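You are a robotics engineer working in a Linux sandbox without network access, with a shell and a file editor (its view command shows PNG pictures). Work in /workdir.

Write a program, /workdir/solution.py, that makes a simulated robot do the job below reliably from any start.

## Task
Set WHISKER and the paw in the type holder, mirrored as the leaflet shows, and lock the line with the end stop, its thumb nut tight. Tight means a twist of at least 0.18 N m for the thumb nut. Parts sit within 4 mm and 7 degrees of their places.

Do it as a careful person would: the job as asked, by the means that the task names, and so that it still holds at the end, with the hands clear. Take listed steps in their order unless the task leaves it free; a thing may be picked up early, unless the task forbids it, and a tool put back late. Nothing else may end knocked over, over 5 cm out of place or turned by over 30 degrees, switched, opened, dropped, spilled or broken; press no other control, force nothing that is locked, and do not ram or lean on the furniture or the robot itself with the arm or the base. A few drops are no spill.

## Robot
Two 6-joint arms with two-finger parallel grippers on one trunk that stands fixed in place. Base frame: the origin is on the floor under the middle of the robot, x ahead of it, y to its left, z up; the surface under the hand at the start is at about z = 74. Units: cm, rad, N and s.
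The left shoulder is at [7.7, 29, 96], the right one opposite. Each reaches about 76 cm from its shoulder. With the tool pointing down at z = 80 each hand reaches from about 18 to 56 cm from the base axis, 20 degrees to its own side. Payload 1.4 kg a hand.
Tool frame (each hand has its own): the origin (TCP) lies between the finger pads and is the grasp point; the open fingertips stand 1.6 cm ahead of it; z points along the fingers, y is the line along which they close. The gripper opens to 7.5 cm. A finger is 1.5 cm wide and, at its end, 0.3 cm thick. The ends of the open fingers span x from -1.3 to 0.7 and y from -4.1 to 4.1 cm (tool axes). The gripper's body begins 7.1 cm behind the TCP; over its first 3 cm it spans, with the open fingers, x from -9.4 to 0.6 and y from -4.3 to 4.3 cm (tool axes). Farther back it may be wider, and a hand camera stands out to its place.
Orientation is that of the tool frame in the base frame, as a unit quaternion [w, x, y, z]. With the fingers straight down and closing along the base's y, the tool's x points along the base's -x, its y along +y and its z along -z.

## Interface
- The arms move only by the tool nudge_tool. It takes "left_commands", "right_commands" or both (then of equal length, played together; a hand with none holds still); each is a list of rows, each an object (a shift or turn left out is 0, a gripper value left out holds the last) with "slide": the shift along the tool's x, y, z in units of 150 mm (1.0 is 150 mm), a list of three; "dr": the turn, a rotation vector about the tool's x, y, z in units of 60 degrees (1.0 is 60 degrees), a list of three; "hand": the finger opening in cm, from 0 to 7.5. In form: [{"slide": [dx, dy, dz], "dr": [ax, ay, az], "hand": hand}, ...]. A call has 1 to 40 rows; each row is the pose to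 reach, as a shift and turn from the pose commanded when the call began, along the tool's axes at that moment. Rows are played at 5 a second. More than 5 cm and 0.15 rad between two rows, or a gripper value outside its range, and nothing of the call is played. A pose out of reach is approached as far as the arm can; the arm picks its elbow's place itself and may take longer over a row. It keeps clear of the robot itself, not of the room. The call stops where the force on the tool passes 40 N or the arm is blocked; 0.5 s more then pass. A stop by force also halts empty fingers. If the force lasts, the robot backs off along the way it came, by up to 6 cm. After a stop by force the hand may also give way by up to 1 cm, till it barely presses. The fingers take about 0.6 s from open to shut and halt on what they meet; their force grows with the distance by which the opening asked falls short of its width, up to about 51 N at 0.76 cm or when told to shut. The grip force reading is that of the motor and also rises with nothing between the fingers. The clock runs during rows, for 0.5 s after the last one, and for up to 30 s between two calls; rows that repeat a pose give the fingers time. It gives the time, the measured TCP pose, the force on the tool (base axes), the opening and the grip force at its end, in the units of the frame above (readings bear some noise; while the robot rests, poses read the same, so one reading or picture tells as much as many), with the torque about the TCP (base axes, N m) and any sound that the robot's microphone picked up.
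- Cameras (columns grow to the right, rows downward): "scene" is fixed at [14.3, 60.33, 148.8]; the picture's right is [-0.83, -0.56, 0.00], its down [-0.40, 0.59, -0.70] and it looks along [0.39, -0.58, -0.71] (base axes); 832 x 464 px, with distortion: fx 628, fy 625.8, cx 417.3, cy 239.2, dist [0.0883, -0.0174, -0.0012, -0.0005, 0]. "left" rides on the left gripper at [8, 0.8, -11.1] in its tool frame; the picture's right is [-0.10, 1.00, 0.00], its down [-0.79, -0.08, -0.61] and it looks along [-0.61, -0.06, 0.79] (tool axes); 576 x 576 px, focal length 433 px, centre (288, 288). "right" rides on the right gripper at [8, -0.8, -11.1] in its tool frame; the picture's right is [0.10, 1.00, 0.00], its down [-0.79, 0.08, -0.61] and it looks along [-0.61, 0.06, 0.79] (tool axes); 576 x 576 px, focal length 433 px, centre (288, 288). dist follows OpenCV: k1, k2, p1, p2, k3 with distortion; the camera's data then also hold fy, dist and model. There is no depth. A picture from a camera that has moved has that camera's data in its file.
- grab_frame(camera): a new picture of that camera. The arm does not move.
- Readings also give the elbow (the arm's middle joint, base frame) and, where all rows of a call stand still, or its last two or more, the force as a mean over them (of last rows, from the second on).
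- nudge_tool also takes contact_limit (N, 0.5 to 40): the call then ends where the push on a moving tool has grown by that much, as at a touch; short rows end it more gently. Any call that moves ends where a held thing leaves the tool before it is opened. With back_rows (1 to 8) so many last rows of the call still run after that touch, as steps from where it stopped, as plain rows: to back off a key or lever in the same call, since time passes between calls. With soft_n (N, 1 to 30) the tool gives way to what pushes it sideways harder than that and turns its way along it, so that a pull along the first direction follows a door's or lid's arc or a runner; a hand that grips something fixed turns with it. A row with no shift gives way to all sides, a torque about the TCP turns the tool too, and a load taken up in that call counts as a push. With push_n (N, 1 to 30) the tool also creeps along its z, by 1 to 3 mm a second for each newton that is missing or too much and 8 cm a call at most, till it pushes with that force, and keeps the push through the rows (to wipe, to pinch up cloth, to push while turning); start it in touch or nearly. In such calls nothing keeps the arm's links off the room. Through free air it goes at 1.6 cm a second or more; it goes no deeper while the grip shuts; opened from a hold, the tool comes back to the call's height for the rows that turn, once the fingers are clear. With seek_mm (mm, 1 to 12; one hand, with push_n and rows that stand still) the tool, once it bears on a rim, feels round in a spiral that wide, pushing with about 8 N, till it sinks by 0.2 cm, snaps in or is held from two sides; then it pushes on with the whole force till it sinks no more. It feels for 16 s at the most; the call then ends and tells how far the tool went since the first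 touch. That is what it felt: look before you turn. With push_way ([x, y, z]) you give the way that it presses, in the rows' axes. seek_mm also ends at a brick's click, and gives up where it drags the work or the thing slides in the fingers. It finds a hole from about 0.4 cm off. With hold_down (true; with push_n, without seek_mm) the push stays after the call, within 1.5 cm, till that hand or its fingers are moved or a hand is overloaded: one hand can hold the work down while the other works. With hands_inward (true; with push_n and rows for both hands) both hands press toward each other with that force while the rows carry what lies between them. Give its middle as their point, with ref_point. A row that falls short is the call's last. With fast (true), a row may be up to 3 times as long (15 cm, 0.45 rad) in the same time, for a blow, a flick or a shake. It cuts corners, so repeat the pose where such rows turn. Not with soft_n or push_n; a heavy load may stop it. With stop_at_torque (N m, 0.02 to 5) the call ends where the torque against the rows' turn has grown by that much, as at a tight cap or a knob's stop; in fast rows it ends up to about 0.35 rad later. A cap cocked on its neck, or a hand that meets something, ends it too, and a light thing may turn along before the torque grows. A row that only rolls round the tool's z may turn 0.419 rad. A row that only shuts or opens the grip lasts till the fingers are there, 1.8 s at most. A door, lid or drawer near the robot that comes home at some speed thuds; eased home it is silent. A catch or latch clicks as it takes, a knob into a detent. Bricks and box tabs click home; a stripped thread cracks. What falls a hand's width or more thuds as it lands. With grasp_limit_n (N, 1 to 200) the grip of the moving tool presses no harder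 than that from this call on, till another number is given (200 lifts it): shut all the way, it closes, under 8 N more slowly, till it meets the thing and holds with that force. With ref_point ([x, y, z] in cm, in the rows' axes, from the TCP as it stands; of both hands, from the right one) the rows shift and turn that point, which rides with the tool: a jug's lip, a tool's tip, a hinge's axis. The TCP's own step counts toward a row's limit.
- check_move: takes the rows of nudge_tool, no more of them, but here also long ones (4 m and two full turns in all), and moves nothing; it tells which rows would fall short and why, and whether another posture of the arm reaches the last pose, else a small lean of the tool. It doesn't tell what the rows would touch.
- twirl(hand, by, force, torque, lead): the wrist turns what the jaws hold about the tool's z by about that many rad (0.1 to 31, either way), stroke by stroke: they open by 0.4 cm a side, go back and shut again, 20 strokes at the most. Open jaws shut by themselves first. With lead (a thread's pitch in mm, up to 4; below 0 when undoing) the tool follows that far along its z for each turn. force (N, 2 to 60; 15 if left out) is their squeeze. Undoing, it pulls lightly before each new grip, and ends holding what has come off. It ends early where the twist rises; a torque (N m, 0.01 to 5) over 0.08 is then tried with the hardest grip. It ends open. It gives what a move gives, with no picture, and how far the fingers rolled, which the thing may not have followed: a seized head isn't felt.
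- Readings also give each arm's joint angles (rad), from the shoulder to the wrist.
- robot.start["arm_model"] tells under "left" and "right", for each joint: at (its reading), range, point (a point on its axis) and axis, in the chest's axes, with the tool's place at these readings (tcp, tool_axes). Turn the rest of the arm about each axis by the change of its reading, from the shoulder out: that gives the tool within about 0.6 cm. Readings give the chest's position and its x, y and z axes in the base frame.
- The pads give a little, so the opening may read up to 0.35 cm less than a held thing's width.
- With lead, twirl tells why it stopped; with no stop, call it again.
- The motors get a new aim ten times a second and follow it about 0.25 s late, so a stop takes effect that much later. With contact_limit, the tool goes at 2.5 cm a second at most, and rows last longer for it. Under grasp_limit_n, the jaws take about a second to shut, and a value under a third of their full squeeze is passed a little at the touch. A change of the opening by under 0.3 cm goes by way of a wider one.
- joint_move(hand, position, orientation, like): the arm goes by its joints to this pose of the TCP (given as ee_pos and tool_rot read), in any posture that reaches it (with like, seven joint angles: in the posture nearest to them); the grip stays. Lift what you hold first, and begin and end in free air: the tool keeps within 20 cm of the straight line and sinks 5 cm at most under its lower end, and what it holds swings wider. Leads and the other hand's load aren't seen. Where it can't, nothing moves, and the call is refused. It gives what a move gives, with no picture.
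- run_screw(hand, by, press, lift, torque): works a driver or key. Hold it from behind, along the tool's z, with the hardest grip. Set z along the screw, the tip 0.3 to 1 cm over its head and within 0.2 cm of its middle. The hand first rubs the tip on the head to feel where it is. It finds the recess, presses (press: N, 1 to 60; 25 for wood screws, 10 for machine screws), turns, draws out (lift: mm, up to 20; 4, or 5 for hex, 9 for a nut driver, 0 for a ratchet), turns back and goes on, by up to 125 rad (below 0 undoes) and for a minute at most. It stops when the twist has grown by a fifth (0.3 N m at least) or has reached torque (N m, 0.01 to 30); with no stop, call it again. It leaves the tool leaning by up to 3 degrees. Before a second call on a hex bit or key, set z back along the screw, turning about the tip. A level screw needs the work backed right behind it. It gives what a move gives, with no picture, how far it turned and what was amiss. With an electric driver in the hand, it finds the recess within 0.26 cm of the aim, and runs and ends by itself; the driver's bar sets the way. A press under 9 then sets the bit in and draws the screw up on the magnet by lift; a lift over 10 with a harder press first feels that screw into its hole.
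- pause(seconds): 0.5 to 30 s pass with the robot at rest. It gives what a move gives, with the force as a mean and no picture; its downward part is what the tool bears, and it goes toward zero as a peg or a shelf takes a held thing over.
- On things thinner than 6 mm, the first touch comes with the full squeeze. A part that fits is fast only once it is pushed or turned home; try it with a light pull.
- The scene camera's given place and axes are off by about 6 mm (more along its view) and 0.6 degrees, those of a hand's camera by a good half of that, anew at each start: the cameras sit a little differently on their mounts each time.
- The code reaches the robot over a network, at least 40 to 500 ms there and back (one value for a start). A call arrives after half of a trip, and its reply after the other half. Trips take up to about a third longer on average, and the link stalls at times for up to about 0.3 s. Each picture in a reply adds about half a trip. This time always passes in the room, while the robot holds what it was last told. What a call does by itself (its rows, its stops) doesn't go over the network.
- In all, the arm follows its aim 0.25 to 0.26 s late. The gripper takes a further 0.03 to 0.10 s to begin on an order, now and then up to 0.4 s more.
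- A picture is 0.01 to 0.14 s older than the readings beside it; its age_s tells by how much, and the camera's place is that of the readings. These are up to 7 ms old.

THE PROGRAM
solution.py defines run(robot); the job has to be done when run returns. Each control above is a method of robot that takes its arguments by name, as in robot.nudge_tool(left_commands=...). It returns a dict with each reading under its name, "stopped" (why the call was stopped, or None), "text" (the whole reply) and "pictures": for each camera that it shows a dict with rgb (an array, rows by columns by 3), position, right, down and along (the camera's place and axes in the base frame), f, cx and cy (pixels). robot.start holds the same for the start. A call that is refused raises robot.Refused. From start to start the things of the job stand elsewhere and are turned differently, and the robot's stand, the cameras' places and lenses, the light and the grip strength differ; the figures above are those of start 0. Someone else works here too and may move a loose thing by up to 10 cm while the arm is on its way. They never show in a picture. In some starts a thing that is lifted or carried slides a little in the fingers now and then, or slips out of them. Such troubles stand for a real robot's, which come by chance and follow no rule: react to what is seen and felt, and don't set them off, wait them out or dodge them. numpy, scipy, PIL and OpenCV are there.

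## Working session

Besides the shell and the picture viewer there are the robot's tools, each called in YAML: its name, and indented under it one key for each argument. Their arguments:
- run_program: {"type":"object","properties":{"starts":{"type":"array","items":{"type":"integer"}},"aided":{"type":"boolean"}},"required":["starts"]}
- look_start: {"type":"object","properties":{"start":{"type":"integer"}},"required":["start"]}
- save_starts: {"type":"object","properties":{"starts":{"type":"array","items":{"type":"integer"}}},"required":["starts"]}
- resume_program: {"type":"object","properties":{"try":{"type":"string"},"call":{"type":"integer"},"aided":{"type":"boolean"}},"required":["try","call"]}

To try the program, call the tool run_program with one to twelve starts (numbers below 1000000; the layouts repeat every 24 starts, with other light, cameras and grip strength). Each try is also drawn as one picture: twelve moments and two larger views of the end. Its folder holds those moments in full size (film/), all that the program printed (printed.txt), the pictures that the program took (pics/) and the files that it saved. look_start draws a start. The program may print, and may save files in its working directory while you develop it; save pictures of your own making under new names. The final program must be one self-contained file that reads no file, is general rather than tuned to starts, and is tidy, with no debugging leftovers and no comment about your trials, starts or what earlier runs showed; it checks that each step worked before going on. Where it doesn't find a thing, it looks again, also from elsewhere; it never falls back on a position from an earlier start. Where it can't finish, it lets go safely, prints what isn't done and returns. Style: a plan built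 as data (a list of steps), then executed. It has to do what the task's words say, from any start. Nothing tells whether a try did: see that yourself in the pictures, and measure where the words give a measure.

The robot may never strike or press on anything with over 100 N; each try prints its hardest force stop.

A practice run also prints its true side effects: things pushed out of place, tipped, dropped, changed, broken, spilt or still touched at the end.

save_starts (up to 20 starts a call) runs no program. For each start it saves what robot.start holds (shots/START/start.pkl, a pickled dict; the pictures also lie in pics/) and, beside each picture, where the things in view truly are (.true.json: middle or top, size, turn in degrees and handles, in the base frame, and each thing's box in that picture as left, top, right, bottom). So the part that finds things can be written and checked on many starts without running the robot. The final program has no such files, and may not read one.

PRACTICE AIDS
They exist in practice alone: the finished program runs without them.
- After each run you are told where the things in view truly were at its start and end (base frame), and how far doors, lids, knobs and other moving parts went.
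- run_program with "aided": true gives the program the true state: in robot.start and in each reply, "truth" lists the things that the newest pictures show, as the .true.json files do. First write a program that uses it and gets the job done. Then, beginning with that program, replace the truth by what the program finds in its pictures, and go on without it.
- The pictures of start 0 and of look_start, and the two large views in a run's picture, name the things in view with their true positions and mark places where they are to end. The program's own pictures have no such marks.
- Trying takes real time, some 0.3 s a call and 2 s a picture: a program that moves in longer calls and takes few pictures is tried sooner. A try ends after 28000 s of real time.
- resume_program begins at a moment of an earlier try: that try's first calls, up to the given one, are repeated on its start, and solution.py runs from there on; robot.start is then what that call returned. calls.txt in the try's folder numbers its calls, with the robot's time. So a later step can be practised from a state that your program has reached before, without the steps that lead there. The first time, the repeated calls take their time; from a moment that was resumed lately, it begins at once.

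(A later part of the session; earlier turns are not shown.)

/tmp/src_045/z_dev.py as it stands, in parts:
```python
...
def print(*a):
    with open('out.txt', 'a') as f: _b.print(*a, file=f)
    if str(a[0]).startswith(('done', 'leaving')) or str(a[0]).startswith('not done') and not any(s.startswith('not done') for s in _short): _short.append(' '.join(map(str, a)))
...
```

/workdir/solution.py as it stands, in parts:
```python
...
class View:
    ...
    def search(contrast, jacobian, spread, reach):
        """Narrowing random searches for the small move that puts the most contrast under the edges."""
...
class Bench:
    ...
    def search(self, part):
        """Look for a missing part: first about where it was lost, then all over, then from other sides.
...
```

View /workdir/view/a.png

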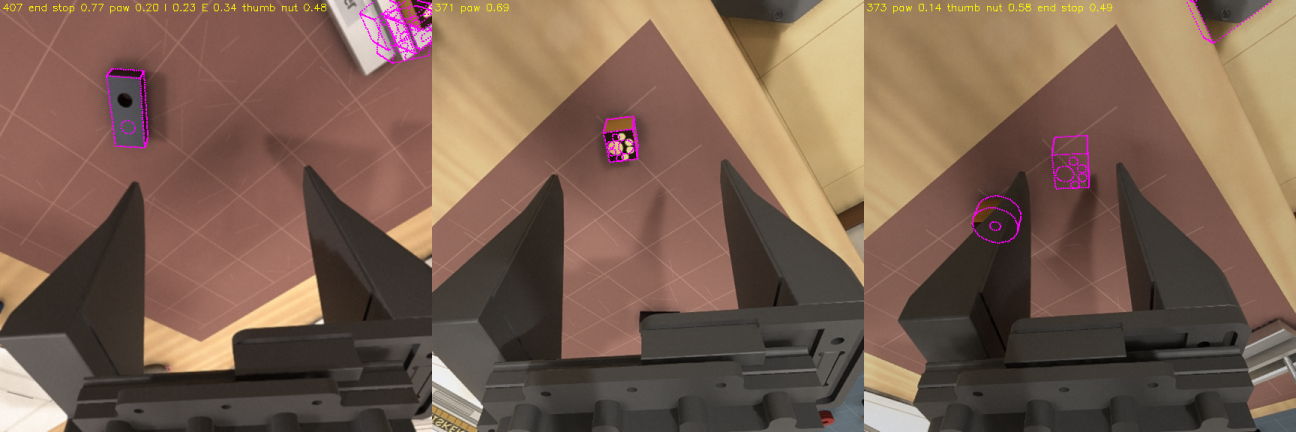

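run_program:
  starts: [107,108,109,110,111,112,113,114,115,116,117,118]
  aided: false

```text
start 107: the program ran to its end; ended at 992 s after 504 calls; force stops 0; side effects: none; picture: runs/048_start107/film.png
truly, at the start (base frame, cm): type holder middle [49.7, 9.4, 76.0], turned 119.0 degrees; brass w type middle [40.7, -3.4, 75.1], turned 91.0 degrees; brass h type middle [47.6, -8.0, 75.1], turned -174.0 degrees; brass i type middle [44.9, -4.1, 75.1], turned 48.0 degrees; brass s type middle [36.4, -1.8, 75.1], turned -6.0 degrees; brass k type middle [35.6, -11.8, 75.1], turned 113.0 degrees; brass e type middle [34.0, -5.5, 75.1], turned 73.0 degrees; brass r type middle [28.0, 20.7, 75.1], turned 81.0 degrees; brass paw type middle [35.0, 8.9, 75.1], turned -95.0 degrees; end stop middle [36.4, 16.7, 74.7], turned -99.0 degrees; thumb nut middle [30.3, 30.9, 74.8], turned -51.0 degrees; black leather ring middle [39.8, 34.0, 74.6], turned -90.0 degrees; black leather ring middle [32.3, 40.5, 74.6], turned -90.0 degrees; order box right front ear middle [33.0, -42.7, 74.1], turned to -0.0 degrees (shut 90.0, open 0.0); steel pommel middle [47.3, 33.5, 74.6], turned -90.0 degrees; red leather ring middle [39.8, 40.5, 74.6], turned -90.0 degrees
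truly, at the end (base frame, cm): type holder middle [43.5, 14.8, 76.0], turned 88.0 degrees; brass w type middle [43.7, 22.0, 76.3], turned 89.0 degrees; brass h type middle [43.7, 20.1, 76.3], turned -91.0 degrees; brass i type middle [43.6, 18.7, 76.3], turned 89.0 degrees; brass s type middle [43.6, 17.4, 76.3], turned -91.0 degrees; brass k type middle [43.6, 15.9, 76.3], turned 89.0 degrees; brass e type middle [43.5, 14.5, 76.3], turned 89.0 degrees; brass r type middle [43.4, 13.1, 76.3], turned 89.0 degrees; brass paw type middle [43.4, 11.3, 76.3], turned 89.0 degrees; end stop middle [43.3, 8.1, 75.9], turned 88.0 degrees; thumb nut middle [43.3, 7.2, 77.4], turned -107.0 degrees; order box right front ear middle [33.0, -42.7, 74.1], turned to -0.0 degrees (shut 90.0, open 0.0); black leather ring middle [32.3, 40.5, 74.6], turned -90.0 degrees; beige leather ring middle [33.8, 47.0, 74.6], turned -90.0 degrees; collar middle [30.3, -27.8, 74.8], turned 110.0 degrees; order box right side middle [33.0, -53.9, 74.1], turned to 0.0 degrees (shut 90.0, open 0.0)
truly, parts that move: order box right front ear turns from 90 (shut) to 0 (open) degrees: -0 at the start, -0 to -0 on the way, -0 at the end; order box right side turns from 90 (shut) to 0 (open) degrees: 0 at the start, 0 to 0 on the way, 0 at the end; order box wall top turns from 90 (shut) to 0 (open) degrees: -0 at the start, -0 to -0 on the way, -0 at the end; order box front wall turns from 90 (shut) to 0 (open) degrees: -0 at the start, -0 to -0 on the way, -0 at the end; order box inner wall turns from 90 (shut) to 0 (open) degrees: -0 at the start, -0 to -0 on the way, -0 at the end
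done: the line is set and locked

start 108: the program ran to its end; ended at 1134 s after 492 calls; force stops 0; side effects: none; picture: runs/048_start108/film.png
truly, at the start (base frame, cm): type holder middle [50.1, -0.9, 76.0], turned 82.0 degrees; brass w type middle [41.1, 28.0, 75.1], turned -110.0 degrees; brass h type middle [47.5, 27.1, 75.1], turned -128.0 degrees; brass i type middle [29.6, -7.6, 75.1], turned 113.0 degrees; brass s type middle [58.7, -1.4, 75.1], turned -170.0 degrees; brass k type middle [40.4, 9.9, 75.1], turned 52.0 degrees; brass e type middle [40.7, 5.5, 75.1], turned 75.0 degrees; brass r type middle [45.9, 33.8, 75.1], turned -29.0 degrees; brass paw type middle [35.6, 13.2, 75.1], turned -174.0 degrees; end stop middle [48.9, 16.2, 74.7], turned -118.0 degrees; thumb nut middle [28.2, -2.1, 74.8], turned -154.0 degrees; collar middle [30.3, -22.8, 74.8], turned 110.0 degrees; purse middle [38.1, -22.8, 74.9], turned -86.0 degrees; black leather ring middle [39.8, 39.0, 74.6], turned -90.0 degrees; key case middle [45.4, -22.8, 74.9], turned -95.0 degrees; steel pommel middle [47.3, 38.5, 74.6], turned -90.0 degrees
truly, at the end (base frame, cm): type holder middle [41.5, -2.5, 76.0], turned 40.0 degrees; brass k type middle [42.3, -1.8, 76.3], turned 40.0 degrees; brass e type middle [41.2, -2.7, 76.3], turned 40.0 degrees; brass r type middle [40.1, -3.6, 76.3], turned 40.0 degrees; brass paw type middle [38.8, -4.7, 76.3], turned 40.0 degrees; end stop middle [36.3, -6.8, 75.9], turned 40.0 degrees; thumb nut middle [35.6, -7.4, 77.4], turned -170.0 degrees; order box right front ear middle [33.0, -37.7, 74.1], turned to -0.0 degrees (shut 90.0, open 0.0); order box right side middle [33.0, -48.9, 74.1],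 turned to 0.0 degrees (shut 90.0, open 0.0); black leather ring middle [39.8, 39.0, 74.6], turned -90.0 degrees; collar middle [30.3, -22.8, 74.8], turned 110.0 degrees; order box right back ear middle [33.0, -60.0, 74.1], turned to 0.0 degrees (shut 90.0, open 0.0); order box front wall middle [44.8, -37.7, 74.1], turned to -0.0 degrees (shut 90.0, open 0.0); purse middle [38.1, -22.8, 74.9], turned -86.0 degrees; order box wall top middle [44.8, -34.8, 74.1], turned to -0.0 degrees (shut 90.0, open 0.0); order box inner wall middle [44.8, -31.9, 74.1], turned to -0.0 degrees (shut 90.0, open 0.0)
truly, parts that move: order box right front ear turns from 90 (shut) to 0 (open) degrees: -0 at the start, -0 to -0 on the way, -0 at the end; order box right side turns from 90 (shut) to 0 (open) degrees: 0 at the start, 0 to 0 on the way, 0 at the end; order box front wall turns from 90 (shut) to 0 (open) degrees: -0 at the start, -0 to -0 on the way, -0 at the end; order box inner wall turns from 90 (shut) to 0 (open) degrees: -0 at the start, -0 to -0 on the way, -0 at the end; order box right back ear turns from 90 (shut) to 0 (open) degrees: 0 at the start, 0 to 0 on the way, 0 at the end; order box wall top turns from 90 (shut) to 0 (open) degrees: -0 at the start, -0 to -0 on the way, -0 at the end
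set the end stop over the stud: the end stop isn't where it was
done: the line is set and locked

start 109: the program ran to its end; ended at 1587 s after 808 calls; force stops 1, the hardest at 40 N; side effects: none; picture: runs/048_start109/film.png
truly, at the start (base frame, cm): type holder middle [51.8, 15.3, 76.0], turned -22.0 degrees; brass w type middle [40.1, 25.2, 75.1], turned 126.0 degrees; brass h type middle [34.4, 27.0, 75.1], turned -40.0 degrees; brass i type middle [32.3, 22.1, 75.1], turned 23.0 degrees; brass s type middle [47.7, 3.3, 75.1], turned -59.0 degrees; brass k type middle [60.3, 36.5, 75.1], turned -56.0 degrees; brass e type middle [33.6, -4.4, 75.1], turned -50.0 degrees; brass r type middle [62.2, 40.3, 75.1], turned 112.0 degrees; brass paw type middle [32.7, 4.2, 75.1], turned -92.0 degrees; end stop middle [40.4, 1.8, 74.7], turned -13.0 degrees; thumb nut middle [45.9, 33.2, 74.8], turned -133.0 degrees; collar middle [35.3, -12.8, 74.8], turned 110.0 degrees; purse middle [43.1, -12.8, 74.9], turned -86.0 degrees; key case middle [50.4, -12.8, 74.9], turned -95.0 degrees; order box right front ear middle [38.0, -27.7, 74.1], turned to -0.0 degrees (shut 90.0, open 0.0); order box inner wall middle [49.8, -21.9, 74.1], turned to -0.0 degrees (shut 90.0, open 0.0)
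truly, at the end (base frame, cm): type holder middle [39.7, 15.1, 76.0], turned 5.0 degrees; brass w type middle [46.8, 15.7, 76.3], turned 4.0 degrees; brass h type middle [44.8, 15.5, 76.3], turned 4.0 degrees; brass i type middle [43.4, 15.4, 76.3], turned 4.0 degrees; brass s type middle [42.2, 15.3, 76.3], turned 4.0 degrees; brass k type middle [40.7, 15.1, 76.3], turned 4.0 degrees; brass e type middle [39.2, 15.0, 76.3], turned 4.0 degrees; brass r type middle [37.8, 14.9, 76.3], turned 4.0 degrees; brass paw type middle [36.0, 14.7, 76.3], turned 6.0 degrees; end stop middle [32.8, 14.5, 75.9], turned 5.0 degrees; thumb nut middle [32.0, 14.4, 77.4], turned 117.0 degrees; order box right side middle [38.0, -38.9, 74.1], turned to 0.0 degrees (shut 90.0, open 0.0); order box right back ear middle [38.0, -50.0, 74.1], turned to 0.0 degrees (shut 90.0, open 0.0); order box right front ear middle [38.0, -27.7, 74.1], turned to -0.0 degrees (shut 90.0, open 0.0); black leather ring middle [44.8, 49.0, 74.6], turned -90.0 degrees; order box middle [49.8, -38.9, 74.1], turned 180.0 degrees
truly, parts that move: order box right front ear turns from 90 (shut) to 0 (open) degrees: -0 at the start, -0 to -0 on the way, -0 at the end; order box inner wall turns from 90 (shut) to 0 (open) degrees: -0 at the start, -0 to -0 on the way, -0 at the end; order box right side turns from 90 (shut) to 0 (open) degrees: 0 at the start, 0 to 0 on the way, 0 at the end; order box right back ear turns from 90 (shut) to 0 (open) degrees: 0 at the start, 0 to 0 on the way, 0 at the end; order box right lid wing turns from 90 (shut) to 0 (open) degrees: 0 at the start, 0 to 0 on the way, 0 at the end
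set the I type: the I isn't in the hand as it should be
set the K type: the K isn't in the hand as it should be
set the R type: the R isn't in the hand as it should be
set the R type: the hand doesn't come to rest at the R
set the R type: the left arm was stopped
set the R type: the hand doesn't come to rest at the R
put the thumb nut on the stud: the thumb nut doesn't go in
put the thumb nut on the stud: the thumb nut isn't in the hand as it should be
done: the line is set and locked

start 110: the program ran to its end; ended at 1624 s after 681 calls; force stops 1, the hardest at 40 N; side effects: none; picture: runs/048_start110/film.png
truly, at the start (base frame, cm): type holder middle [61.2, 17.9, 76.0], turned -93.0 degrees; brass w type middle [47.2, 12.7, 75.1], turned -69.0 degrees; brass h type middle [64.2, 1.6, 75.1], turned 110.0 degrees; brass i type middle [45.6, -6.5, 75.1], turned 175.0 degrees; brass s type middle [45.7, -12.0, 75.1], turned -73.0 degrees; brass k type middle [42.6, 16.3, 75.1], turned -19.0 degrees; brass e type middle [41.8, 3.2, 75.1], turned 64.0 degrees; brass r type middle [53.3, 32.6, 75.1], turned 147.0 degrees; brass paw type middle [68.1, 15.6, 75.1], turned -38.0 degrees; end stop middle [52.1, 12.8, 74.7], turned 86.0 degrees; thumb nut middle [50.1, 3.8, 74.8], turned -175.0 degrees; collar middle [40.3, -17.8, 74.8], turned 110.0 degrees; purse middle [48.1, -17.8, 74.9], turned -86.0 degrees; key case middle [55.4, -17.8, 74.9], turned -95.0 degrees; order box right front ear middle [43.0, -32.7, 74.1], turned to -0.0 degrees (shut 90.0, open 0.0); black leather ring middle [49.8, 44.0, 74.6], turned -90.0 degrees
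truly, at the end (base frame, cm): type holder middle [43.6, 25.0, 76.0], turned -52.0 degrees; brass w type middle [48.1, 19.4, 76.3], turned -52.0 degrees; brass h type middle [46.9, 20.9, 76.3], turned 129.0 degrees; brass i type middle [46.0, 22.0, 76.3], turned 129.0 degrees; brass s type middle [45.2, 23.0, 76.3], turned -51.0 degrees; brass k type middle [44.3, 24.2, 76.3], turned -51.0 degrees; brass e type middle [43.4, 25.3, 76.3], turned -51.0 degrees; brass r type middle [42.5, 26.4, 76.3], turned -51.0 degrees; brass paw type middle [41.4, 27.9, 76.3], turned -52.0 degrees; end stop middle [39.4, 30.4, 75.9], turned -52.0 degrees; thumb nut middle [38.8, 31.0, 77.4], turned 108.0 degrees; order box right side middle [43.0, -43.9, 74.1], turned to 0.0 degrees (shut 90.0, open 0.0); black leather ring middle [42.3, 50.5, 74.6], turned -90.0 degrees; order box right front ear middle [43.0, -32.7, 74.1], turned to -0.0 degrees (shut 90.0, open 0.0); order box right back ear middle [43.0, -55.0, 74.1], turned to 0.0 degrees (shut 90.0, open 0.0); beige leather ring middle [43.8, 57.0, 74.6], turned -90.0 degrees
truly, parts that move: order box right front ear turns from 90 (shut) to 0 (open) degrees: -0 at the start, -0 to -0 on the way, -0 at the end; order box inner wall turns from 90 (shut) to 0 (open) degrees: -0 at the start, -0 to -0 on the way, -0 at the end; order box right side turns from 90 (shut) to 0 (open) degrees: 0 at the start, 0 to 0 on the way, 0 at the end; order box right back ear turns from 90 (shut) to 0 (open) degrees: 0 at the start, 0 to 0 on the way, 0 at the end
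set the end stop over the stud: the end stop isn't where it was
set the end stop over the stud: the end stop isn't where it was
set the end stop over the stud: the end stop isn't where it was
put the thumb nut on the stud: the left arm was stopped
done: the line is set and locked

start 111: the program ran to its end; ended at 1481 s after 675 calls; force stops 0; side effects: none; picture: runs/048_start111/film.png
truly, at the start (base frame, cm): type holder middle [59.5, -13.0, 76.0], turned -82.0 degrees; brass w type middle [62.6, 11.2, 75.1], turned 74.0 degrees; brass h type middle [37.7, -12.3, 75.1], turned 119.0 degrees; brass i type middle [45.3, 15.1, 75.1], turned -13.0 degrees; brass s type middle [52.1, -22.2, 75.1], turned -175.0 degrees; brass k type middle [49.2, 4.3, 75.1], turned 105.0 degrees; brass e type middle [54.1, 20.5, 75.1], turned 77.0 degrees; brass r type middle [70.4, 17.8, 75.1], turned -124.0 degrees; brass paw type middle [38.5, -3.0, 75.1], turned 65.0 degrees; end stop middle [41.1, 5.2, 74.7], turned -2.0 degrees; thumb nut middle [55.6, 2.8, 74.8], turned 153.0 degrees; collar middle [40.3, -32.8, 74.8], turned 110.0 degrees; beige leather ring middle [43.8, 42.0, 74.6], turned -90.0 degrees; black leather ring middle [42.3, 35.5, 74.6], turned -90.0 degrees; brown leather ring middle [43.8, 52.0, 74.6], turned -90.0 degrees; purse middle [48.1, -32.8, 74.9], turned -86.0 degrees
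truly, at the end (base frame, cm): type holder middle [44.0, -1.3, 76.0], turned -51.0 degrees; brass w type middle [48.5, -7.0, 76.3], turned -51.0 degrees; brass h type middle [47.3, -5.4, 76.3], turned -51.0 degrees; brass i type middle [46.4, -4.3, 76.3], turned 129.0 degrees; brass s type middle [45.6, -3.4, 76.3], turned -51.0 degrees; brass k type middle [44.7, -2.2, 76.3], turned -51.0 degrees; brass e type middle [43.8, -1.1, 76.3], turned -51.0 degrees; brass r type middle [42.9, 0.0, 76.3], turned -51.0 degrees; brass paw type middle [41.8, 1.4, 76.3], turned -51.0 degrees; end stop middle [39.7, 4.0, 75.9], turned -51.0 degrees; thumb nut middle [39.2, 4.6, 77.4], turned 19.0 degrees; collar middle [40.3, -32.8, 74.8], turned 110.0 degrees; order box right front ear middle [43.0, -47.7, 74.1], turned to -0.0 degrees (shut 90.0, open 0.0); black leather ring middle [42.3, 35.5, 74.6], turned -90.0 degrees; beige leather ring middle [43.8, 42.0, 74.6], turned -90.0 degrees; purse middle [48.1, -32.8, 74.9], turned -86.0 degrees
truly, parts that move: order box inner wall turns from 90 (shut) to 0 (open) degrees: -0 at the start, -0 to -0 on the way, -0 at the end; order box wall top turns from 90 (shut) to 0 (open) degrees: -0 at the start, -0 to -0 on the way, -0 at the end; order box front wall turns from 90 (shut) to 0 (open) degrees: -0 at the start, -0 to -0 on the way, -0 at the end; order box right front ear turns from 90 (shut) to 0 (open) degrees: -0 at the start, -0 to -0 on the way, -0 at the end; order box right side turns from 90 (shut) to 0 (open) degrees: 0 at the start, 0 to 0 on the way, 0 at the end
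set the W type: the fingers missed the holder's stud
done: the line is set and locked

start 112: the program ran to its end; ended at 983 s after 497 calls; force stops 0; side effects: none; picture: runs/048_start112/film.png
truly, at the start (base frame, cm): type holder middle [41.4, 28.4, 76.0], turned 43.0 degrees; brass w type middle [50.1, 41.2, 75.1], turned 125.0 degrees; brass h type middle [46.6, -6.0, 75.1], turned 20.0 degrees; brass i type middle [44.0, 16.7, 75.1], turned -157.0 degrees; brass s type middle [27.4, 12.5, 75.1], turned 166.0 degrees; brass k type middle [28.4, 17.7, 75.1], turned 17.0 degrees; brass e type middle [48.1, -2.4, 75.1], turned 81.0 degrees; brass r type middle [56.4, 39.4, 75.1], turned -27.0 degrees; brass paw type middle [52.9, 12.6, 75.1], turned 121.0 degrees; end stop middle [32.3, 5.5, 74.7], turned 0.0 degrees; thumb nut middle [28.1, -2.2, 74.8], turned -32.0 degrees; collar middle [30.3, -12.8, 74.8], turned 110.0 degrees; purse middle [38.1, -12.8, 74.9], turned -86.0 degrees; key case middle [45.4, -12.8, 74.9], turned -95.0 degrees; black leather ring middle [39.8, 49.0, 74.6], turned -90.0 degrees; steel pommel middle [47.3, 48.5, 74.6], turned -90.0 degrees
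truly, at the end (base frame, cm): type holder middle [40.7, 28.5, 76.0], turned 40.0 degrees; brass w type middle [46.3, 33.0, 76.3], turned 39.0 degrees; brass h type middle [44.7, 31.8, 76.3], turned 39.0 degrees; brass i type middle [43.6, 30.9, 76.3], turned -141.0 degrees; brass s type middle [42.7, 30.1, 76.3], turned -141.0 degrees; brass k type middle [41.5, 29.2, 76.3], turned 39.0 degrees; brass e type middle [40.4, 28.2, 76.3], turned 39.0 degrees; brass r type middle [39.3, 27.3, 76.3], turned 39.0 degrees; brass paw type middle [37.9, 26.2, 76.3], turned 40.0 degrees; end stop middle [35.4, 24.2, 75.9], turned 40.0 degrees; thumb nut middle [34.8, 23.6, 77.4], turned -108.0 degrees; order box right side middle [33.0, -38.9, 74.1], turned to 0.0 degrees (shut 90.0, open 0.0); order box right back ear middle [33.0, -50.0, 74.1], turned to 0.0 degrees (shut 90.0, open 0.0); order box right front ear middle [33.0, -27.7, 74.1], turned to -0.0 degrees (shut 90.0, open 0.0); black leather ring middle [32.3, 55.5, 74.6], turned -90.0 degrees; black leather ring middle [39.8, 49.0, 74.6], turned -90.0 degrees
truly, parts that move: order box right front ear turns from 90 (shut) to 0 (open) degrees: -0 at the start, -0 to -0 on the way, -0 at the end; order box inner wall turns from 90 (shut) to 0 (open) degrees: -0 at the start, -0 to -0 on the way, -0 at the end; order box wall top turns from 90 (shut) to 0 (open) degrees: -0 at the start, -0 to -0 on the way, -0 at the end; order box right side turns from 90 (shut) to 0 (open) degrees: 0 at the start, 0 to 0 on the way, 0 at the end; order box back wall turns from 90 (shut) to 0 (open) degrees: -0 at the start, -0 to -0 on the way, -0 at the end; order box front wall turns from 90 (shut) to 0 (open) degrees: -0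 at the start, -0 to -0 on the way, -0 at the end; order box right back ear turns from 90 (shut) to 0 (open) degrees: 0 at the start, 0 to 0 on the way, 0 at the end
set the end stop over the stud: the end stop isn't where it was
done: the line is set and locked

start 113: the program ran to its end; ended at 1069 s after 538 calls; force stops 0; side effects: none; picture: runs/048_start113/film.png
truly, at the start (base frame, cm): type holder middle [45.1, 2.9, 76.0], turned 168.0 degrees; brass w type middle [45.3, 26.8, 75.1], turned 89.0 degrees; brass h type middle [46.1, 17.3, 75.1], turned 88.0 degrees; brass i type middle [39.0, 24.7, 75.1], turned 168.0 degrees; brass s type middle [60.1, -0.7, 75.1], turned -14.0 degrees; brass k type middle [35.9, 39.9, 75.1], turned -73.0 degrees; brass e type middle [57.3, 11.7, 75.1], turned 32.0 degrees; brass r type middle [39.6, 15.1, 75.1], turned -7.0 degrees; brass paw type middle [61.0, 3.8, 75.1], turned -64.0 degrees; end stop middle [62.4, 20.0, 74.7], turned -175.0 degrees; thumb nut middle [51.2, -9.4, 74.8], turned -33.0 degrees; collar middle [35.3, -17.8, 74.8], turned 110.0 degrees; purse middle [43.1, -17.8, 74.9], turned -86.0 degrees; black leather ring middle [37.3, 50.5, 74.6], turned -90.0 degrees; beige leather ring middle [38.8, 57.0, 74.6], turned -90.0 degrees; key case middle [50.4, -17.8, 74.9], turned -95.0 degrees
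truly, at the end (base frame, cm): type holder middle [37.5, -0.6, 76.0], turned 121.0 degrees; brass w type middle [33.8, 5.6, 76.3], turned 121.0 degrees; brass h type middle [34.8, 3.9, 76.3], turned 121.0 degrees; brass i type middle [35.5, 2.7, 76.3], turned 121.0 degrees; brass s type middle [36.1, 1.7, 76.3], turned -59.0 degrees; brass k type middle [36.9, 0.4, 76.3], turned 121.0 degrees; brass e type middle [37.6, -0.9, 76.3], turned 121.0 degrees; brass r type middle [38.3, -2.1, 76.3], turned 121.0 degrees; brass paw type middle [39.2, -3.6, 76.3], turned 121.0 degrees; end stop middle [40.9, -6.5, 75.9], turned 121.0 degrees; thumb nut middle [41.4, -7.2, 77.4], turned -152.0 degrees; order box right side middle [38.0, -43.9, 74.1], turned to 0.0 degrees (shut 90.0, open 0.0); order box right front ear middle [38.0, -32.7, 74.1], turned to -0.0 degrees (shut 90.0, open 0.0); order box right back ear middle [38.0, -55.0, 74.1], turned to 0.0 degrees (shut 90.0, open 0.0); collar middle [35.3, -17.8, 74.8], turned 110.0 degrees; order box middle [49.8, -43.9, 74.1], turned 180.0 degrees
truly, parts that move: order box right front ear turns from 90 (shut) to 0 (open) degrees: -0 at the start, -0 to -0 on the way, -0 at the end; order box right side turns from 90 (shut) to 0 (open) degrees: 0 at the start, 0 to 0 on the way, 0 at the end; order box right back ear turns from 90 (shut) to 0 (open) degrees: 0 at the start, 0 to 0 on the way, 0 at the end; order box front wall turns from 90 (shut) to 0 (open) degrees: -0 at the start, -0 to -0 on the way, -0 at the end; order box wall top turns from 90 (shut) to 0 (open) degrees: -0 at the start, -0 to -0 on the way, -0 at the end; order box inner wall turns from 90 (shut) to 0 (open) degrees: -0 at the start, -0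 to -0 on the way, -0 at the end
done: the line is set and locked

start 114: the program ran to its end; ended at 1689 s after 730 calls; force stops 0; side effects: none; picture: runs/048_start114/film.png
truly, at the start (base frame, cm): type holder middle [60.1, 15.5, 76.0], turned 69.0 degrees; brass w type middle [50.2, 10.4, 75.1], turned -14.0 degrees; brass h type middle [48.9, 24.0, 75.1], turned 22.0 degrees; brass i type middle [41.9, 26.3, 75.1], turned 76.0 degrees; brass s type middle [55.5, 31.3, 75.1], turned -5.0 degrees; brass k type middle [64.7, 33.3, 75.1], turned -163.0 degrees; brass e type middle [50.2, 15.7, 75.1], turned -169.0 degrees; brass r type middle [73.2, 25.2, 75.1], turned 128.0 degrees; brass paw type middle [54.7, 0.1, 75.1], turned -84.0 degrees; end stop middle [48.5, 29.5, 74.7], turned 104.0 degrees; thumb nut middle [48.9, 39.6, 74.8], turned 72.0 degrees; order box right front ear middle [48.0, -32.7, 74.1], turned to -0.0 degrees (shut 90.0, open 0.0); order box right side middle [48.0, -43.9, 74.1], turned to 0.0 degrees (shut 90.0, open 0.0); order box right back ear middle [48.0, -55.0, 74.1], turned to 0.0 degrees (shut 90.0, open 0.0); collar middle [45.3, -17.8, 74.8], turned 110.0 degrees; order box front wall middle [59.8, -32.7, 74.1], turned to -0.0 degrees (shut 90.0, open 0.0)
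truly, at the end (base frame, cm): type holder middle [51.0, 22.1, 76.0], turned -3.0 degrees; brass w type middle [58.1, 21.7, 76.3], turned -3.0 degrees; brass h type middle [56.2, 21.8, 76.3], turned 177.0 degrees; brass i type middle [54.8, 21.9, 76.3], turned 177.0 degrees; brass s type middle [53.5, 21.9, 76.3], turned -3.0 degrees; brass k type middle [52.0, 22.0, 76.3], turned -3.0 degrees; brass e type middle [50.6, 22.1, 76.3], turned -3.0 degrees; brass r type middle [49.2, 22.2, 76.3], turned -3.0 degrees; brass paw type middle [47.4, 22.2, 76.3], turned -4.0 degrees; end stop middle [44.1, 22.4, 75.9], turned -2.0 degrees; thumb nut middle [43.3, 22.4, 77.4], turned 16.0 degrees; black leather ring middle [47.3, 50.5, 74.6], turned -90.0 degrees; order box right side middle [48.0, -43.9, 74.1], turned to 0.0 degrees (shut 90.0, open 0.0); order box right front ear middle [48.0, -32.7, 74.1], turned to -0.0 degrees (shut 90.0, open 0.0); order box right back ear middle [48.0, -55.0, 74.1], turned to 0.0 degrees (shut 90.0, open 0.0); black leather ring middle [54.8, 44.0, 74.6], turned -90.0 degrees
truly, parts that move: order box right front ear turns from 90 (shut) to 0 (open) degrees: -0 at the start, -0 to -0 on the way, -0 at the end; order box right side turns from 90 (shut) to 0 (open) degrees: 0 at the start, 0 to 0 on the way, 0 at the end; order box right back ear turns from 90 (shut) to 0 (open) degrees: 0 at the start, 0 to 0 on the way, 0 at the end; order box front wall turns from 90 (shut) to 0 (open) degrees: -0 at the start, -0 to -0 on the way, -0 at the end; order box inner wall turns from 90 (shut) to 0 (open) degrees: -0 at the start, -0 to -0 on the way, -0 at the end
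set the W type: the left arm was stopped on its way
set the paw type: the paw isn't in the hand as it should be
done: the line is set and locked

start 115: the program ran to its end; ended at 1311 s after 592 calls; force stops 0; side effects: none; picture: runs/048_start115/film.png
truly, at the start (base frame, cm): type holder middle [48.3, 2.9, 76.0], turned 91.0 degrees; brass w type middle [59.8, 15.3, 75.1], turned 131.0 degrees; brass h type middle [41.1, -3.7, 75.1], turned -145.0 degrees; brass i type middle [37.8, 20.7, 75.1], turned 3.0 degrees; brass s type middle [27.7, 7.9, 75.1], turned -9.0 degrees; brass k type middle [33.5, 10.2, 75.1], turned -64.0 degrees; brass e type middle [31.9, -12.1, 75.1], turned 119.0 degrees; brass r type middle [39.4, 6.0, 75.1], turned -53.0 degrees; brass paw type middle [26.2, 0.2, 75.1], turned 127.0 degrees; end stop middle [43.0, 23.3, 74.7], turned -133.0 degrees; thumb nut middle [34.1, 26.0, 74.8], turned -15.0 degrees; black leather ring middle [39.8, 34.0, 74.6], turned -90.0 degrees; steel pommel middle [47.3, 33.5, 74.6], turned -90.0 degrees; red leather ring middle [39.8, 40.5, 74.6], turned -90.0 degrees; black leather ring middle [32.3, 40.5, 74.6], turned -90.0 degrees; brown leather ring middle [47.3, 40.5, 74.6], turned -90.0 degrees
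truly, at the end (base frame, cm): type holder middle [43.8, 1.3, 76.0], turned 62.0 degrees; brass w type middle [47.2, 7.7, 76.3], turned 62.0 degrees; brass h type middle [46.2, 6.0, 76.3], turned 62.0 degrees; brass i type middle [45.6, 4.7, 76.3], turned -118.0 degrees; brass s type middle [45.0, 3.6, 76.3], turned -118.0 degrees; brass k type middle [44.3, 2.3, 76.3], turned 62.0 degrees; brass e type middle [43.7, 1.0, 76.3], turned 62.0 degrees; brass r type middle [43.0, -0.2, 76.3], turned 62.0 degrees; brass paw type middle [42.2, -1.8, 76.3], turned 62.0 degrees; end stop middle [40.7, -4.6, 75.9], turned 62.0 degrees; thumb nut middle [40.2, -5.4, 77.4], turned 21.0 degrees; black leather ring middle [32.3, 40.5, 74.6], turned -90.0 degrees; order box right front ear middle [33.0, -42.7, 74.1], turned to -0.0 degrees (shut 90.0, open 0.0); collar middle [30.3, -27.8, 74.8], turned 110.0 degrees; beige leather ring middle [33.8, 47.0, 74.6], turned -90.0 degrees; red leather ring middle [39.8, 40.5, 74.6], turned -90.0 degrees
truly, parts that move: order box wall top turns from 90 (shut) to 0 (open) degrees: -0 at the start, -0 to -0 on the way, -0 at the end; order box front wall turns from 90 (shut) to 0 (open) degrees: -0 at the start, -0 to -0 on the way, -0 at the end; order box inner wall turns from 90 (shut) to 0 (open) degrees: -0 at the start, -0 to -0 on the way, -0 at the end; order box right front ear turns from 90 (shut) to 0 (open) degrees: -0 at the start, -0 to -0 on the way, -0 at the end; order box right side turns from 90 (shut) to 0 (open) degrees: 0 at the start, 0 to 0 on the way, 0 at the end
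set the paw type: the right arm fell short of a pose
set the paw type: the right arm fell short of a pose
done: the line is set and locked

start 116: the program ran to its end; ended at 1294 s after 572 calls; force stops 0; side effects: none; picture: runs/048_start116/film.png
truly, at the start (base frame, cm): type holder middle [46.3, 6.8, 76.0], turned -176.0 degrees; brass w type middle [45.3, 40.9, 75.1], turned -38.0 degrees; brass h type middle [38.6, 24.5, 75.1], turned 177.0 degrees; brass i type middle [57.5, 15.4, 75.1], turned -49.0 degrees; brass s type middle [44.0, 20.8, 75.1], turned -39.0 degrees; brass k type middle [39.6, 14.6, 75.1], turned -60.0 degrees; brass e type middle [48.9, -10.1, 75.1], turned -120.0 degrees; brass r type middle [56.2, 23.6, 75.1], turned -14.0 degrees; brass paw type middle [59.8, 2.5, 75.1], turned -6.0 degrees; end stop middle [46.9, 29.3, 74.7], turned -140.0 degrees; thumb nut middle [59.4, -5.3, 74.8], turned -11.0 degrees; collar middle [40.3, -22.8, 74.8], turned 110.0 degrees; purse middle [48.1, -22.8, 74.9], turned -86.0 degrees; black leather ring middle [49.8, 39.0, 74.6], turned -90.0 degrees; black leather ring middle [42.3, 45.5, 74.6], turned -90.0 degrees; red leather ring middle [49.8, 45.5, 74.6], turned -90.0 degrees
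truly, at the end (base frame, cm): type holder middle [42.4, 14.8, 76.0], turned -110.0 degrees; brass w type middle [39.9, 8.1, 76.3], turned -110.0 degrees; brass h type middle [40.5, 9.9, 76.3], turned 70.0 degrees; brass i type middle [41.0, 11.2, 76.3], turned 70.0 degrees; brass s type middle [41.4, 12.4, 76.3], turned 70.0 degrees; brass k type middle [42.0, 13.8, 76.3], turned -110.0 degrees; brass e type middle [42.5, 15.2, 76.3], turned -110.0 degrees; brass r type middle [43.0, 16.5, 76.3], turned -110.0 degrees; brass paw type middle [43.7, 18.2, 76.3], turned -110.0 degrees; end stop middle [44.7, 21.1, 75.9], turned -110.0 degrees; thumb nut middle [45.0, 22.0, 77.4], turned -59.0 degrees; black leather ring middle [42.3, 45.5, 74.6], turned -90.0 degrees; order box right front ear middle [43.0, -37.7, 74.1], turned to -0.0 degrees (shut 90.0, open 0.0); order box right side middle [43.0, -48.9, 74.1], turned to 0.0 degrees (shut 90.0, open 0.0); beige leather ring middle [43.8, 52.0, 74.6], turned -90.0 degrees; collar middle [40.3, -22.8, 74.8], turned 110.0 degrees
truly, parts that move: order box right front ear turns from 90 (shut) to 0 (open) degrees: -0 at the start, -0 to -0 on the way, -0 at the end; order box right side turns from 90 (shut) to 0 (open) degrees: 0 at the start, 0 to 0 on the way, 0 at the end; order box inner wall turns from 90 (shut) to 0 (open) degrees: -0 at the start, -0 to -0 on the way, -0 at the end
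done: the line is set and locked

start 117: the program ran to its end; ended at 1175 s after 546 calls; force stops 0; side effects: none; picture: runs/048_start117/film.png
truly, at the start (base frame, cm): type holder middle [38.4, 5.7, 76.0], turned 86.0 degrees; brass w type middle [34.5, 26.0, 75.1], turned -138.0 degrees; brass h type middle [28.1, 30.1, 75.1], turned 163.0 degrees; brass i type middle [47.0, -0.1, 75.1], turned -28.0 degrees; brass s type middle [48.4, 10.2, 75.1], turned 89.0 degrees; brass k type middle [28.3, 1.3, 75.1], turned 82.0 degrees; brass e type middle [51.3, -4.1, 75.1], turned -80.0 degrees; brass r type middle [42.5, 20.0, 75.1], turned -58.0 degrees; brass paw type middle [28.8, 17.8, 75.1], turned 66.0 degrees; end stop middle [53.6, 16.9, 74.7], turned 2.0 degrees; thumb nut middle [42.0, -15.8, 74.8], turned 135.0 degrees; collar middle [30.3, -27.8, 74.8], turned 110.0 degrees; purse middle [38.1, -27.8, 74.9], turned -86.0 degrees; key case middle [45.4, -27.8, 74.9], turned -95.0 degrees; black leather ring middle [39.8, 34.0, 74.6], turned -90.0 degrees; tape measure middle [52.4, -28.0, 74.8], turned -120.0 degrees
truly, at the end (base frame, cm): type holder middle [37.5, 5.5, 76.0], turned 79.0 degrees; brass w type middle [38.9, 12.6, 76.3], turned 79.0 degrees; brass h type middle [38.5, 10.7, 76.3], turned 79.0 degrees; brass i type middle [38.2, 9.3, 76.3], turned -101.0 degrees; brass s type middle [38.0, 8.1, 76.3], turned 79.0 degrees; brass k type middle [37.7, 6.6, 76.3], turned 79.0 degrees; brass e type middle [37.4, 5.2, 76.3], turned 79.0 degrees; brass r type middle [37.1, 3.8, 76.3], turned 79.0 degrees; brass paw type middle [36.8, 2.1, 76.3], turned 78.0 degrees; end stop middle [36.2, -1.2, 75.9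], turned 79.0 degrees; thumb nut middle [36.0, -2.0, 77.4], turned 98.0 degrees; black leather ring middle [32.3, 40.5, 74.6], turned -90.0 degrees; order box right front ear middle [33.0, -42.7, 74.1], turned to -0.0 degrees (shut 90.0, open 0.0); beige leather ring middle [33.8, 47.0, 74.6], turned -90.0 degrees; collar middle [30.3, -27.8, 74.8], turned 110.0 degrees; order box right side middle [33.0, -53.9, 74.1], turned to 0.0 degrees (shut 90.0, open 0.0)
truly, parts that move: order box wall top turns from 90 (shut) to 0 (open) degrees: -0 at the start, -0 to -0 on the way, -0 at the end; order box front wall turns from 90 (shut) to 0 (open) degrees: -0 at the start, -0 to -0 on the way, -0 at the end; order box inner wall turns from 90 (shut) to 0 (open) degrees: -0 at the start, -0 to -0 on the way, -0 at the end; order box right front ear turns from 90 (shut) to 0 (open) degrees: -0 at the start, -0 to -0 on the way, -0 at the end; order box right side turns from 90 (shut) to 0 (open) degrees: 0 at the start, 0 to 0 on the way, 0 at the end
set the E type: the left arm was stopped on its way
done: the line is set and locked

start 118: the program ran to its end; ended at 1227 s after 643 calls; force stops 1, the hardest at 40 N; side effects: none; picture: runs/048_start118/film.png
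truly, at the start (base frame, cm): type holder middle [57.2, 3.3, 76.0], turned -88.0 degrees; brass w type middle [43.9, 20.2, 75.1], turned 130.0 degrees; brass h type middle [54.3, -15.7, 75.1], turned -43.0 degrees; brass i type middle [49.2, -10.4, 75.1], turned 108.0 degrees; brass s type middle [64.6, 1.1, 75.1], turned -127.0 degrees; brass k type middle [59.0, 19.1, 75.1], turned -164.0 degrees; brass e type middle [45.5, 14.0, 75.1], turned -2.0 degrees; brass r type middle [46.6, 0.3, 75.1], turned -126.0 degrees; brass paw type middle [45.2, -4.3, 75.1], turned -43.0 degrees; end stop middle [69.5, 5.8, 74.7], turned -59.0 degrees; thumb nut middle [50.0, 24.3, 74.8], turned 142.0 degrees; collar middle [40.3, -27.8, 74.8], turned 110.0 degrees; black leather ring middle [49.8, 34.0, 74.6], turned -90.0 degrees; black leather ring middle [42.3, 40.5, 74.6], turned -90.0 degrees; purse middle [48.1, -27.8, 74.9], turned -86.0 degrees; steel pommel middle [57.3, 33.5, 74.6], turned -90.0 degrees
truly, at the end (base frame, cm): type holder middle [42.4, 15.5, 76.0], turned -61.0 degrees; brass w type middle [45.9, 9.2, 76.3], turned -61.0 degrees; brass h type middle [44.9, 10.9, 76.3], turned -61.0 degrees; brass i type middle [44.2, 12.1, 76.3], turned 119.0 degrees; brass s type middle [43.6, 13.2, 76.3], turned 119.0 degrees; brass k type middle [42.9, 14.5, 76.3], turned -61.0 degrees; brass e type middle [42.2, 15.8, 76.3], turned -61.0 degrees; brass r type middle [41.6, 17.0, 76.3], turned -61.0 degrees; brass paw type middle [40.7, 18.6, 76.3], turned -61.0 degrees; end stop middle [39.1, 21.5, 75.9], turned -61.0 degrees; thumb nut middle [38.7, 22.2, 77.4], turned 110.0 degrees; black leather ring middle [42.3, 40.5, 74.6], turned -90.0 degrees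; order box right front ear middle [43.0, -42.7, 74.1], turned to -0.0 degrees (shut 90.0, open 0.0); collar middle [40.3, -27.8, 74.8], turned 110.0 degrees; beige leather ring middle [43.8, 47.0, 74.6], turned -90.0 degrees; order box right side middle [43.0, -53.9, 74.1], turned to 0.0 degrees (shut 90.0, open 0.0)
truly, parts that move: order box right front ear turns from 90 (shut) to 0 (open) degrees: -0 at the start, -0 to -0 on the way, -0 at the end; order box inner wall turns from 90 (shut) to 0 (open) degrees: -0 at the start, -0 to -0 on the way, -0 at the end; order box right side turns from 90 (shut) to 0 (open) degrees: 0 at the start, 0 to 0 on the way, 0 at the end
set the W type: the fingers missed the holder's stud
set the I type: the left arm was stopped
set the end stop over the stud: the end stop isn't where it was
done: the line is set and locked
```

```bash
cd /workdir; md5sum solution.py; ls runs/048_start108; for r in 109 110 114 117 118; do echo == $r; grep -v 's nudge_tool$\|s grab_frame$' runs/048_start$r/calls.txt | cut -c1-170; done; python3 - <<'EOF'
import cv2,glob,numpy as np,re
ims=[]
for s in range(107,119):
    fs=sorted(glob.glob(f'/workdir/runs/048_start{s}/pics/*.png'),key=lambda f:int(re.search(r'(\d+)_',f.split('/')[-1]).group(1)))
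    im=cv2.imread(fs[-1])[0:400,60:516].copy(); cv2.putText(im,f'{s} {fs[-1].split("/")[-1]}',(5,22),0,0.7,(0,255,255),2); ims.append(im)
cv2.imwrite('/workdir/view/a.png',np.vstack([np.hstack(ims[i:i+4]) for i in (0,4,8)]))
EOF
```

```text
c8572aa4896a8a84cb7fe20004f6a704  solution.py
calls.txt
film
film.png
pics
printed.txt
solution.py
== 109
135 244.2 s joint_move
219 369.4 s joint_move
334 569.2 s joint_move
404 744.3 s joint_move
420 776.9 s joint_move
451 856.3 s joint_move
639 1199.8 s joint_move
664 1237.6 s joint_move
== 110
403 859.1 s joint_move
423 927.5 s joint_move
443 994.1 s joint_move
540 1225.0 s joint_move
== 114
44 114.5 s joint_move
532 1179.6 s joint_move
== 117
225 442.7 s joint_move
== 118
82 166.0 s joint_move
216 397.1 s joint_move
477 833.8 s joint_move
```

View /workdir/view/a.png

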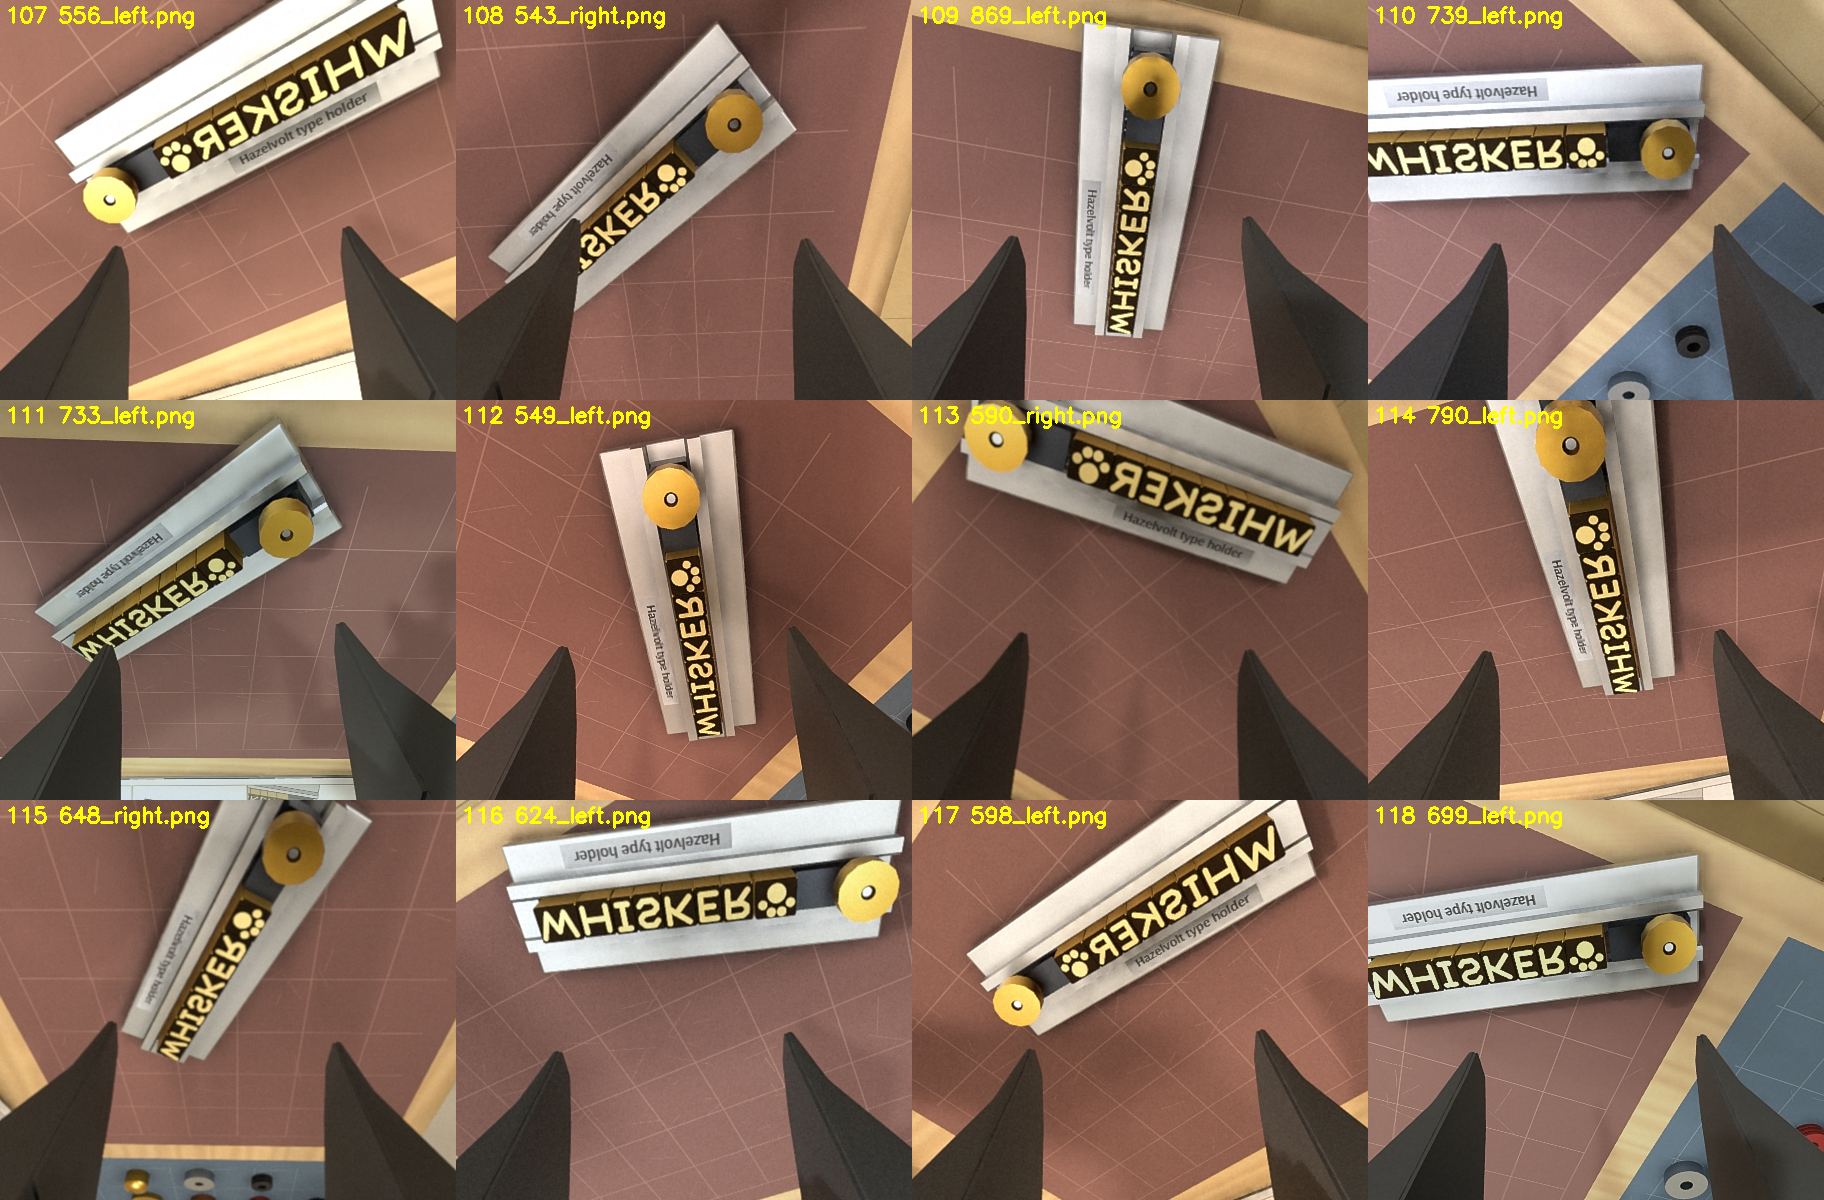

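```bash
cd /workdir; python3 - <<'EOF'
import cv2,glob,numpy as np,re
def pics(s):
    fs=sorted(glob.glob(f'/workdir/runs/048_start{s}/pics/*.png'),key=lambda f:int(re.search(r'(\d+)_',f.split('/')[-1]).group(1)))
    fs=[f for f in fs if not f.split('/')[-1].startswith('000_')]
    calls=[int(l.split()[0]) for l in open(f'/workdir/runs/048_start{s}/calls.txt') if 'grab_frame' in l]
    print(s,len(fs),len(calls)); return list(zip(calls,fs))
def tile(s,c,f):
    im=cv2.resize(cv2.imread(f),(320,320),interpolation=cv2.INTER_AREA); cv2.putText(im,f'{s} @{c}',(4,18),0,0.55,(0,255,255),2); return im
ims=[tile(108,c,f) for c,f in pics(108)[-4:]]
for s,cs in ((109,(135,219,334,664)),(114,(44,532)),(117,(225,)),(110,(540,)),(118,(216,)),(109,(420,))):
    P=pics(s)
    for a in cs:
        ims+= [tile(s,*[p for p in P if p[0]<a][-1]), tile(s,*[p for p in P if p[0]>a][1])]
cv2.imwrite('/workdir/view/a.png',np.vstack([np.hstack(ims[i:i+6]) for i in range(0,24,6)]))
EOF
```

```text
108 158 158
109 222 222
114 216 216
117 167 167
110 196 196
118 180 180
109 222 222
```

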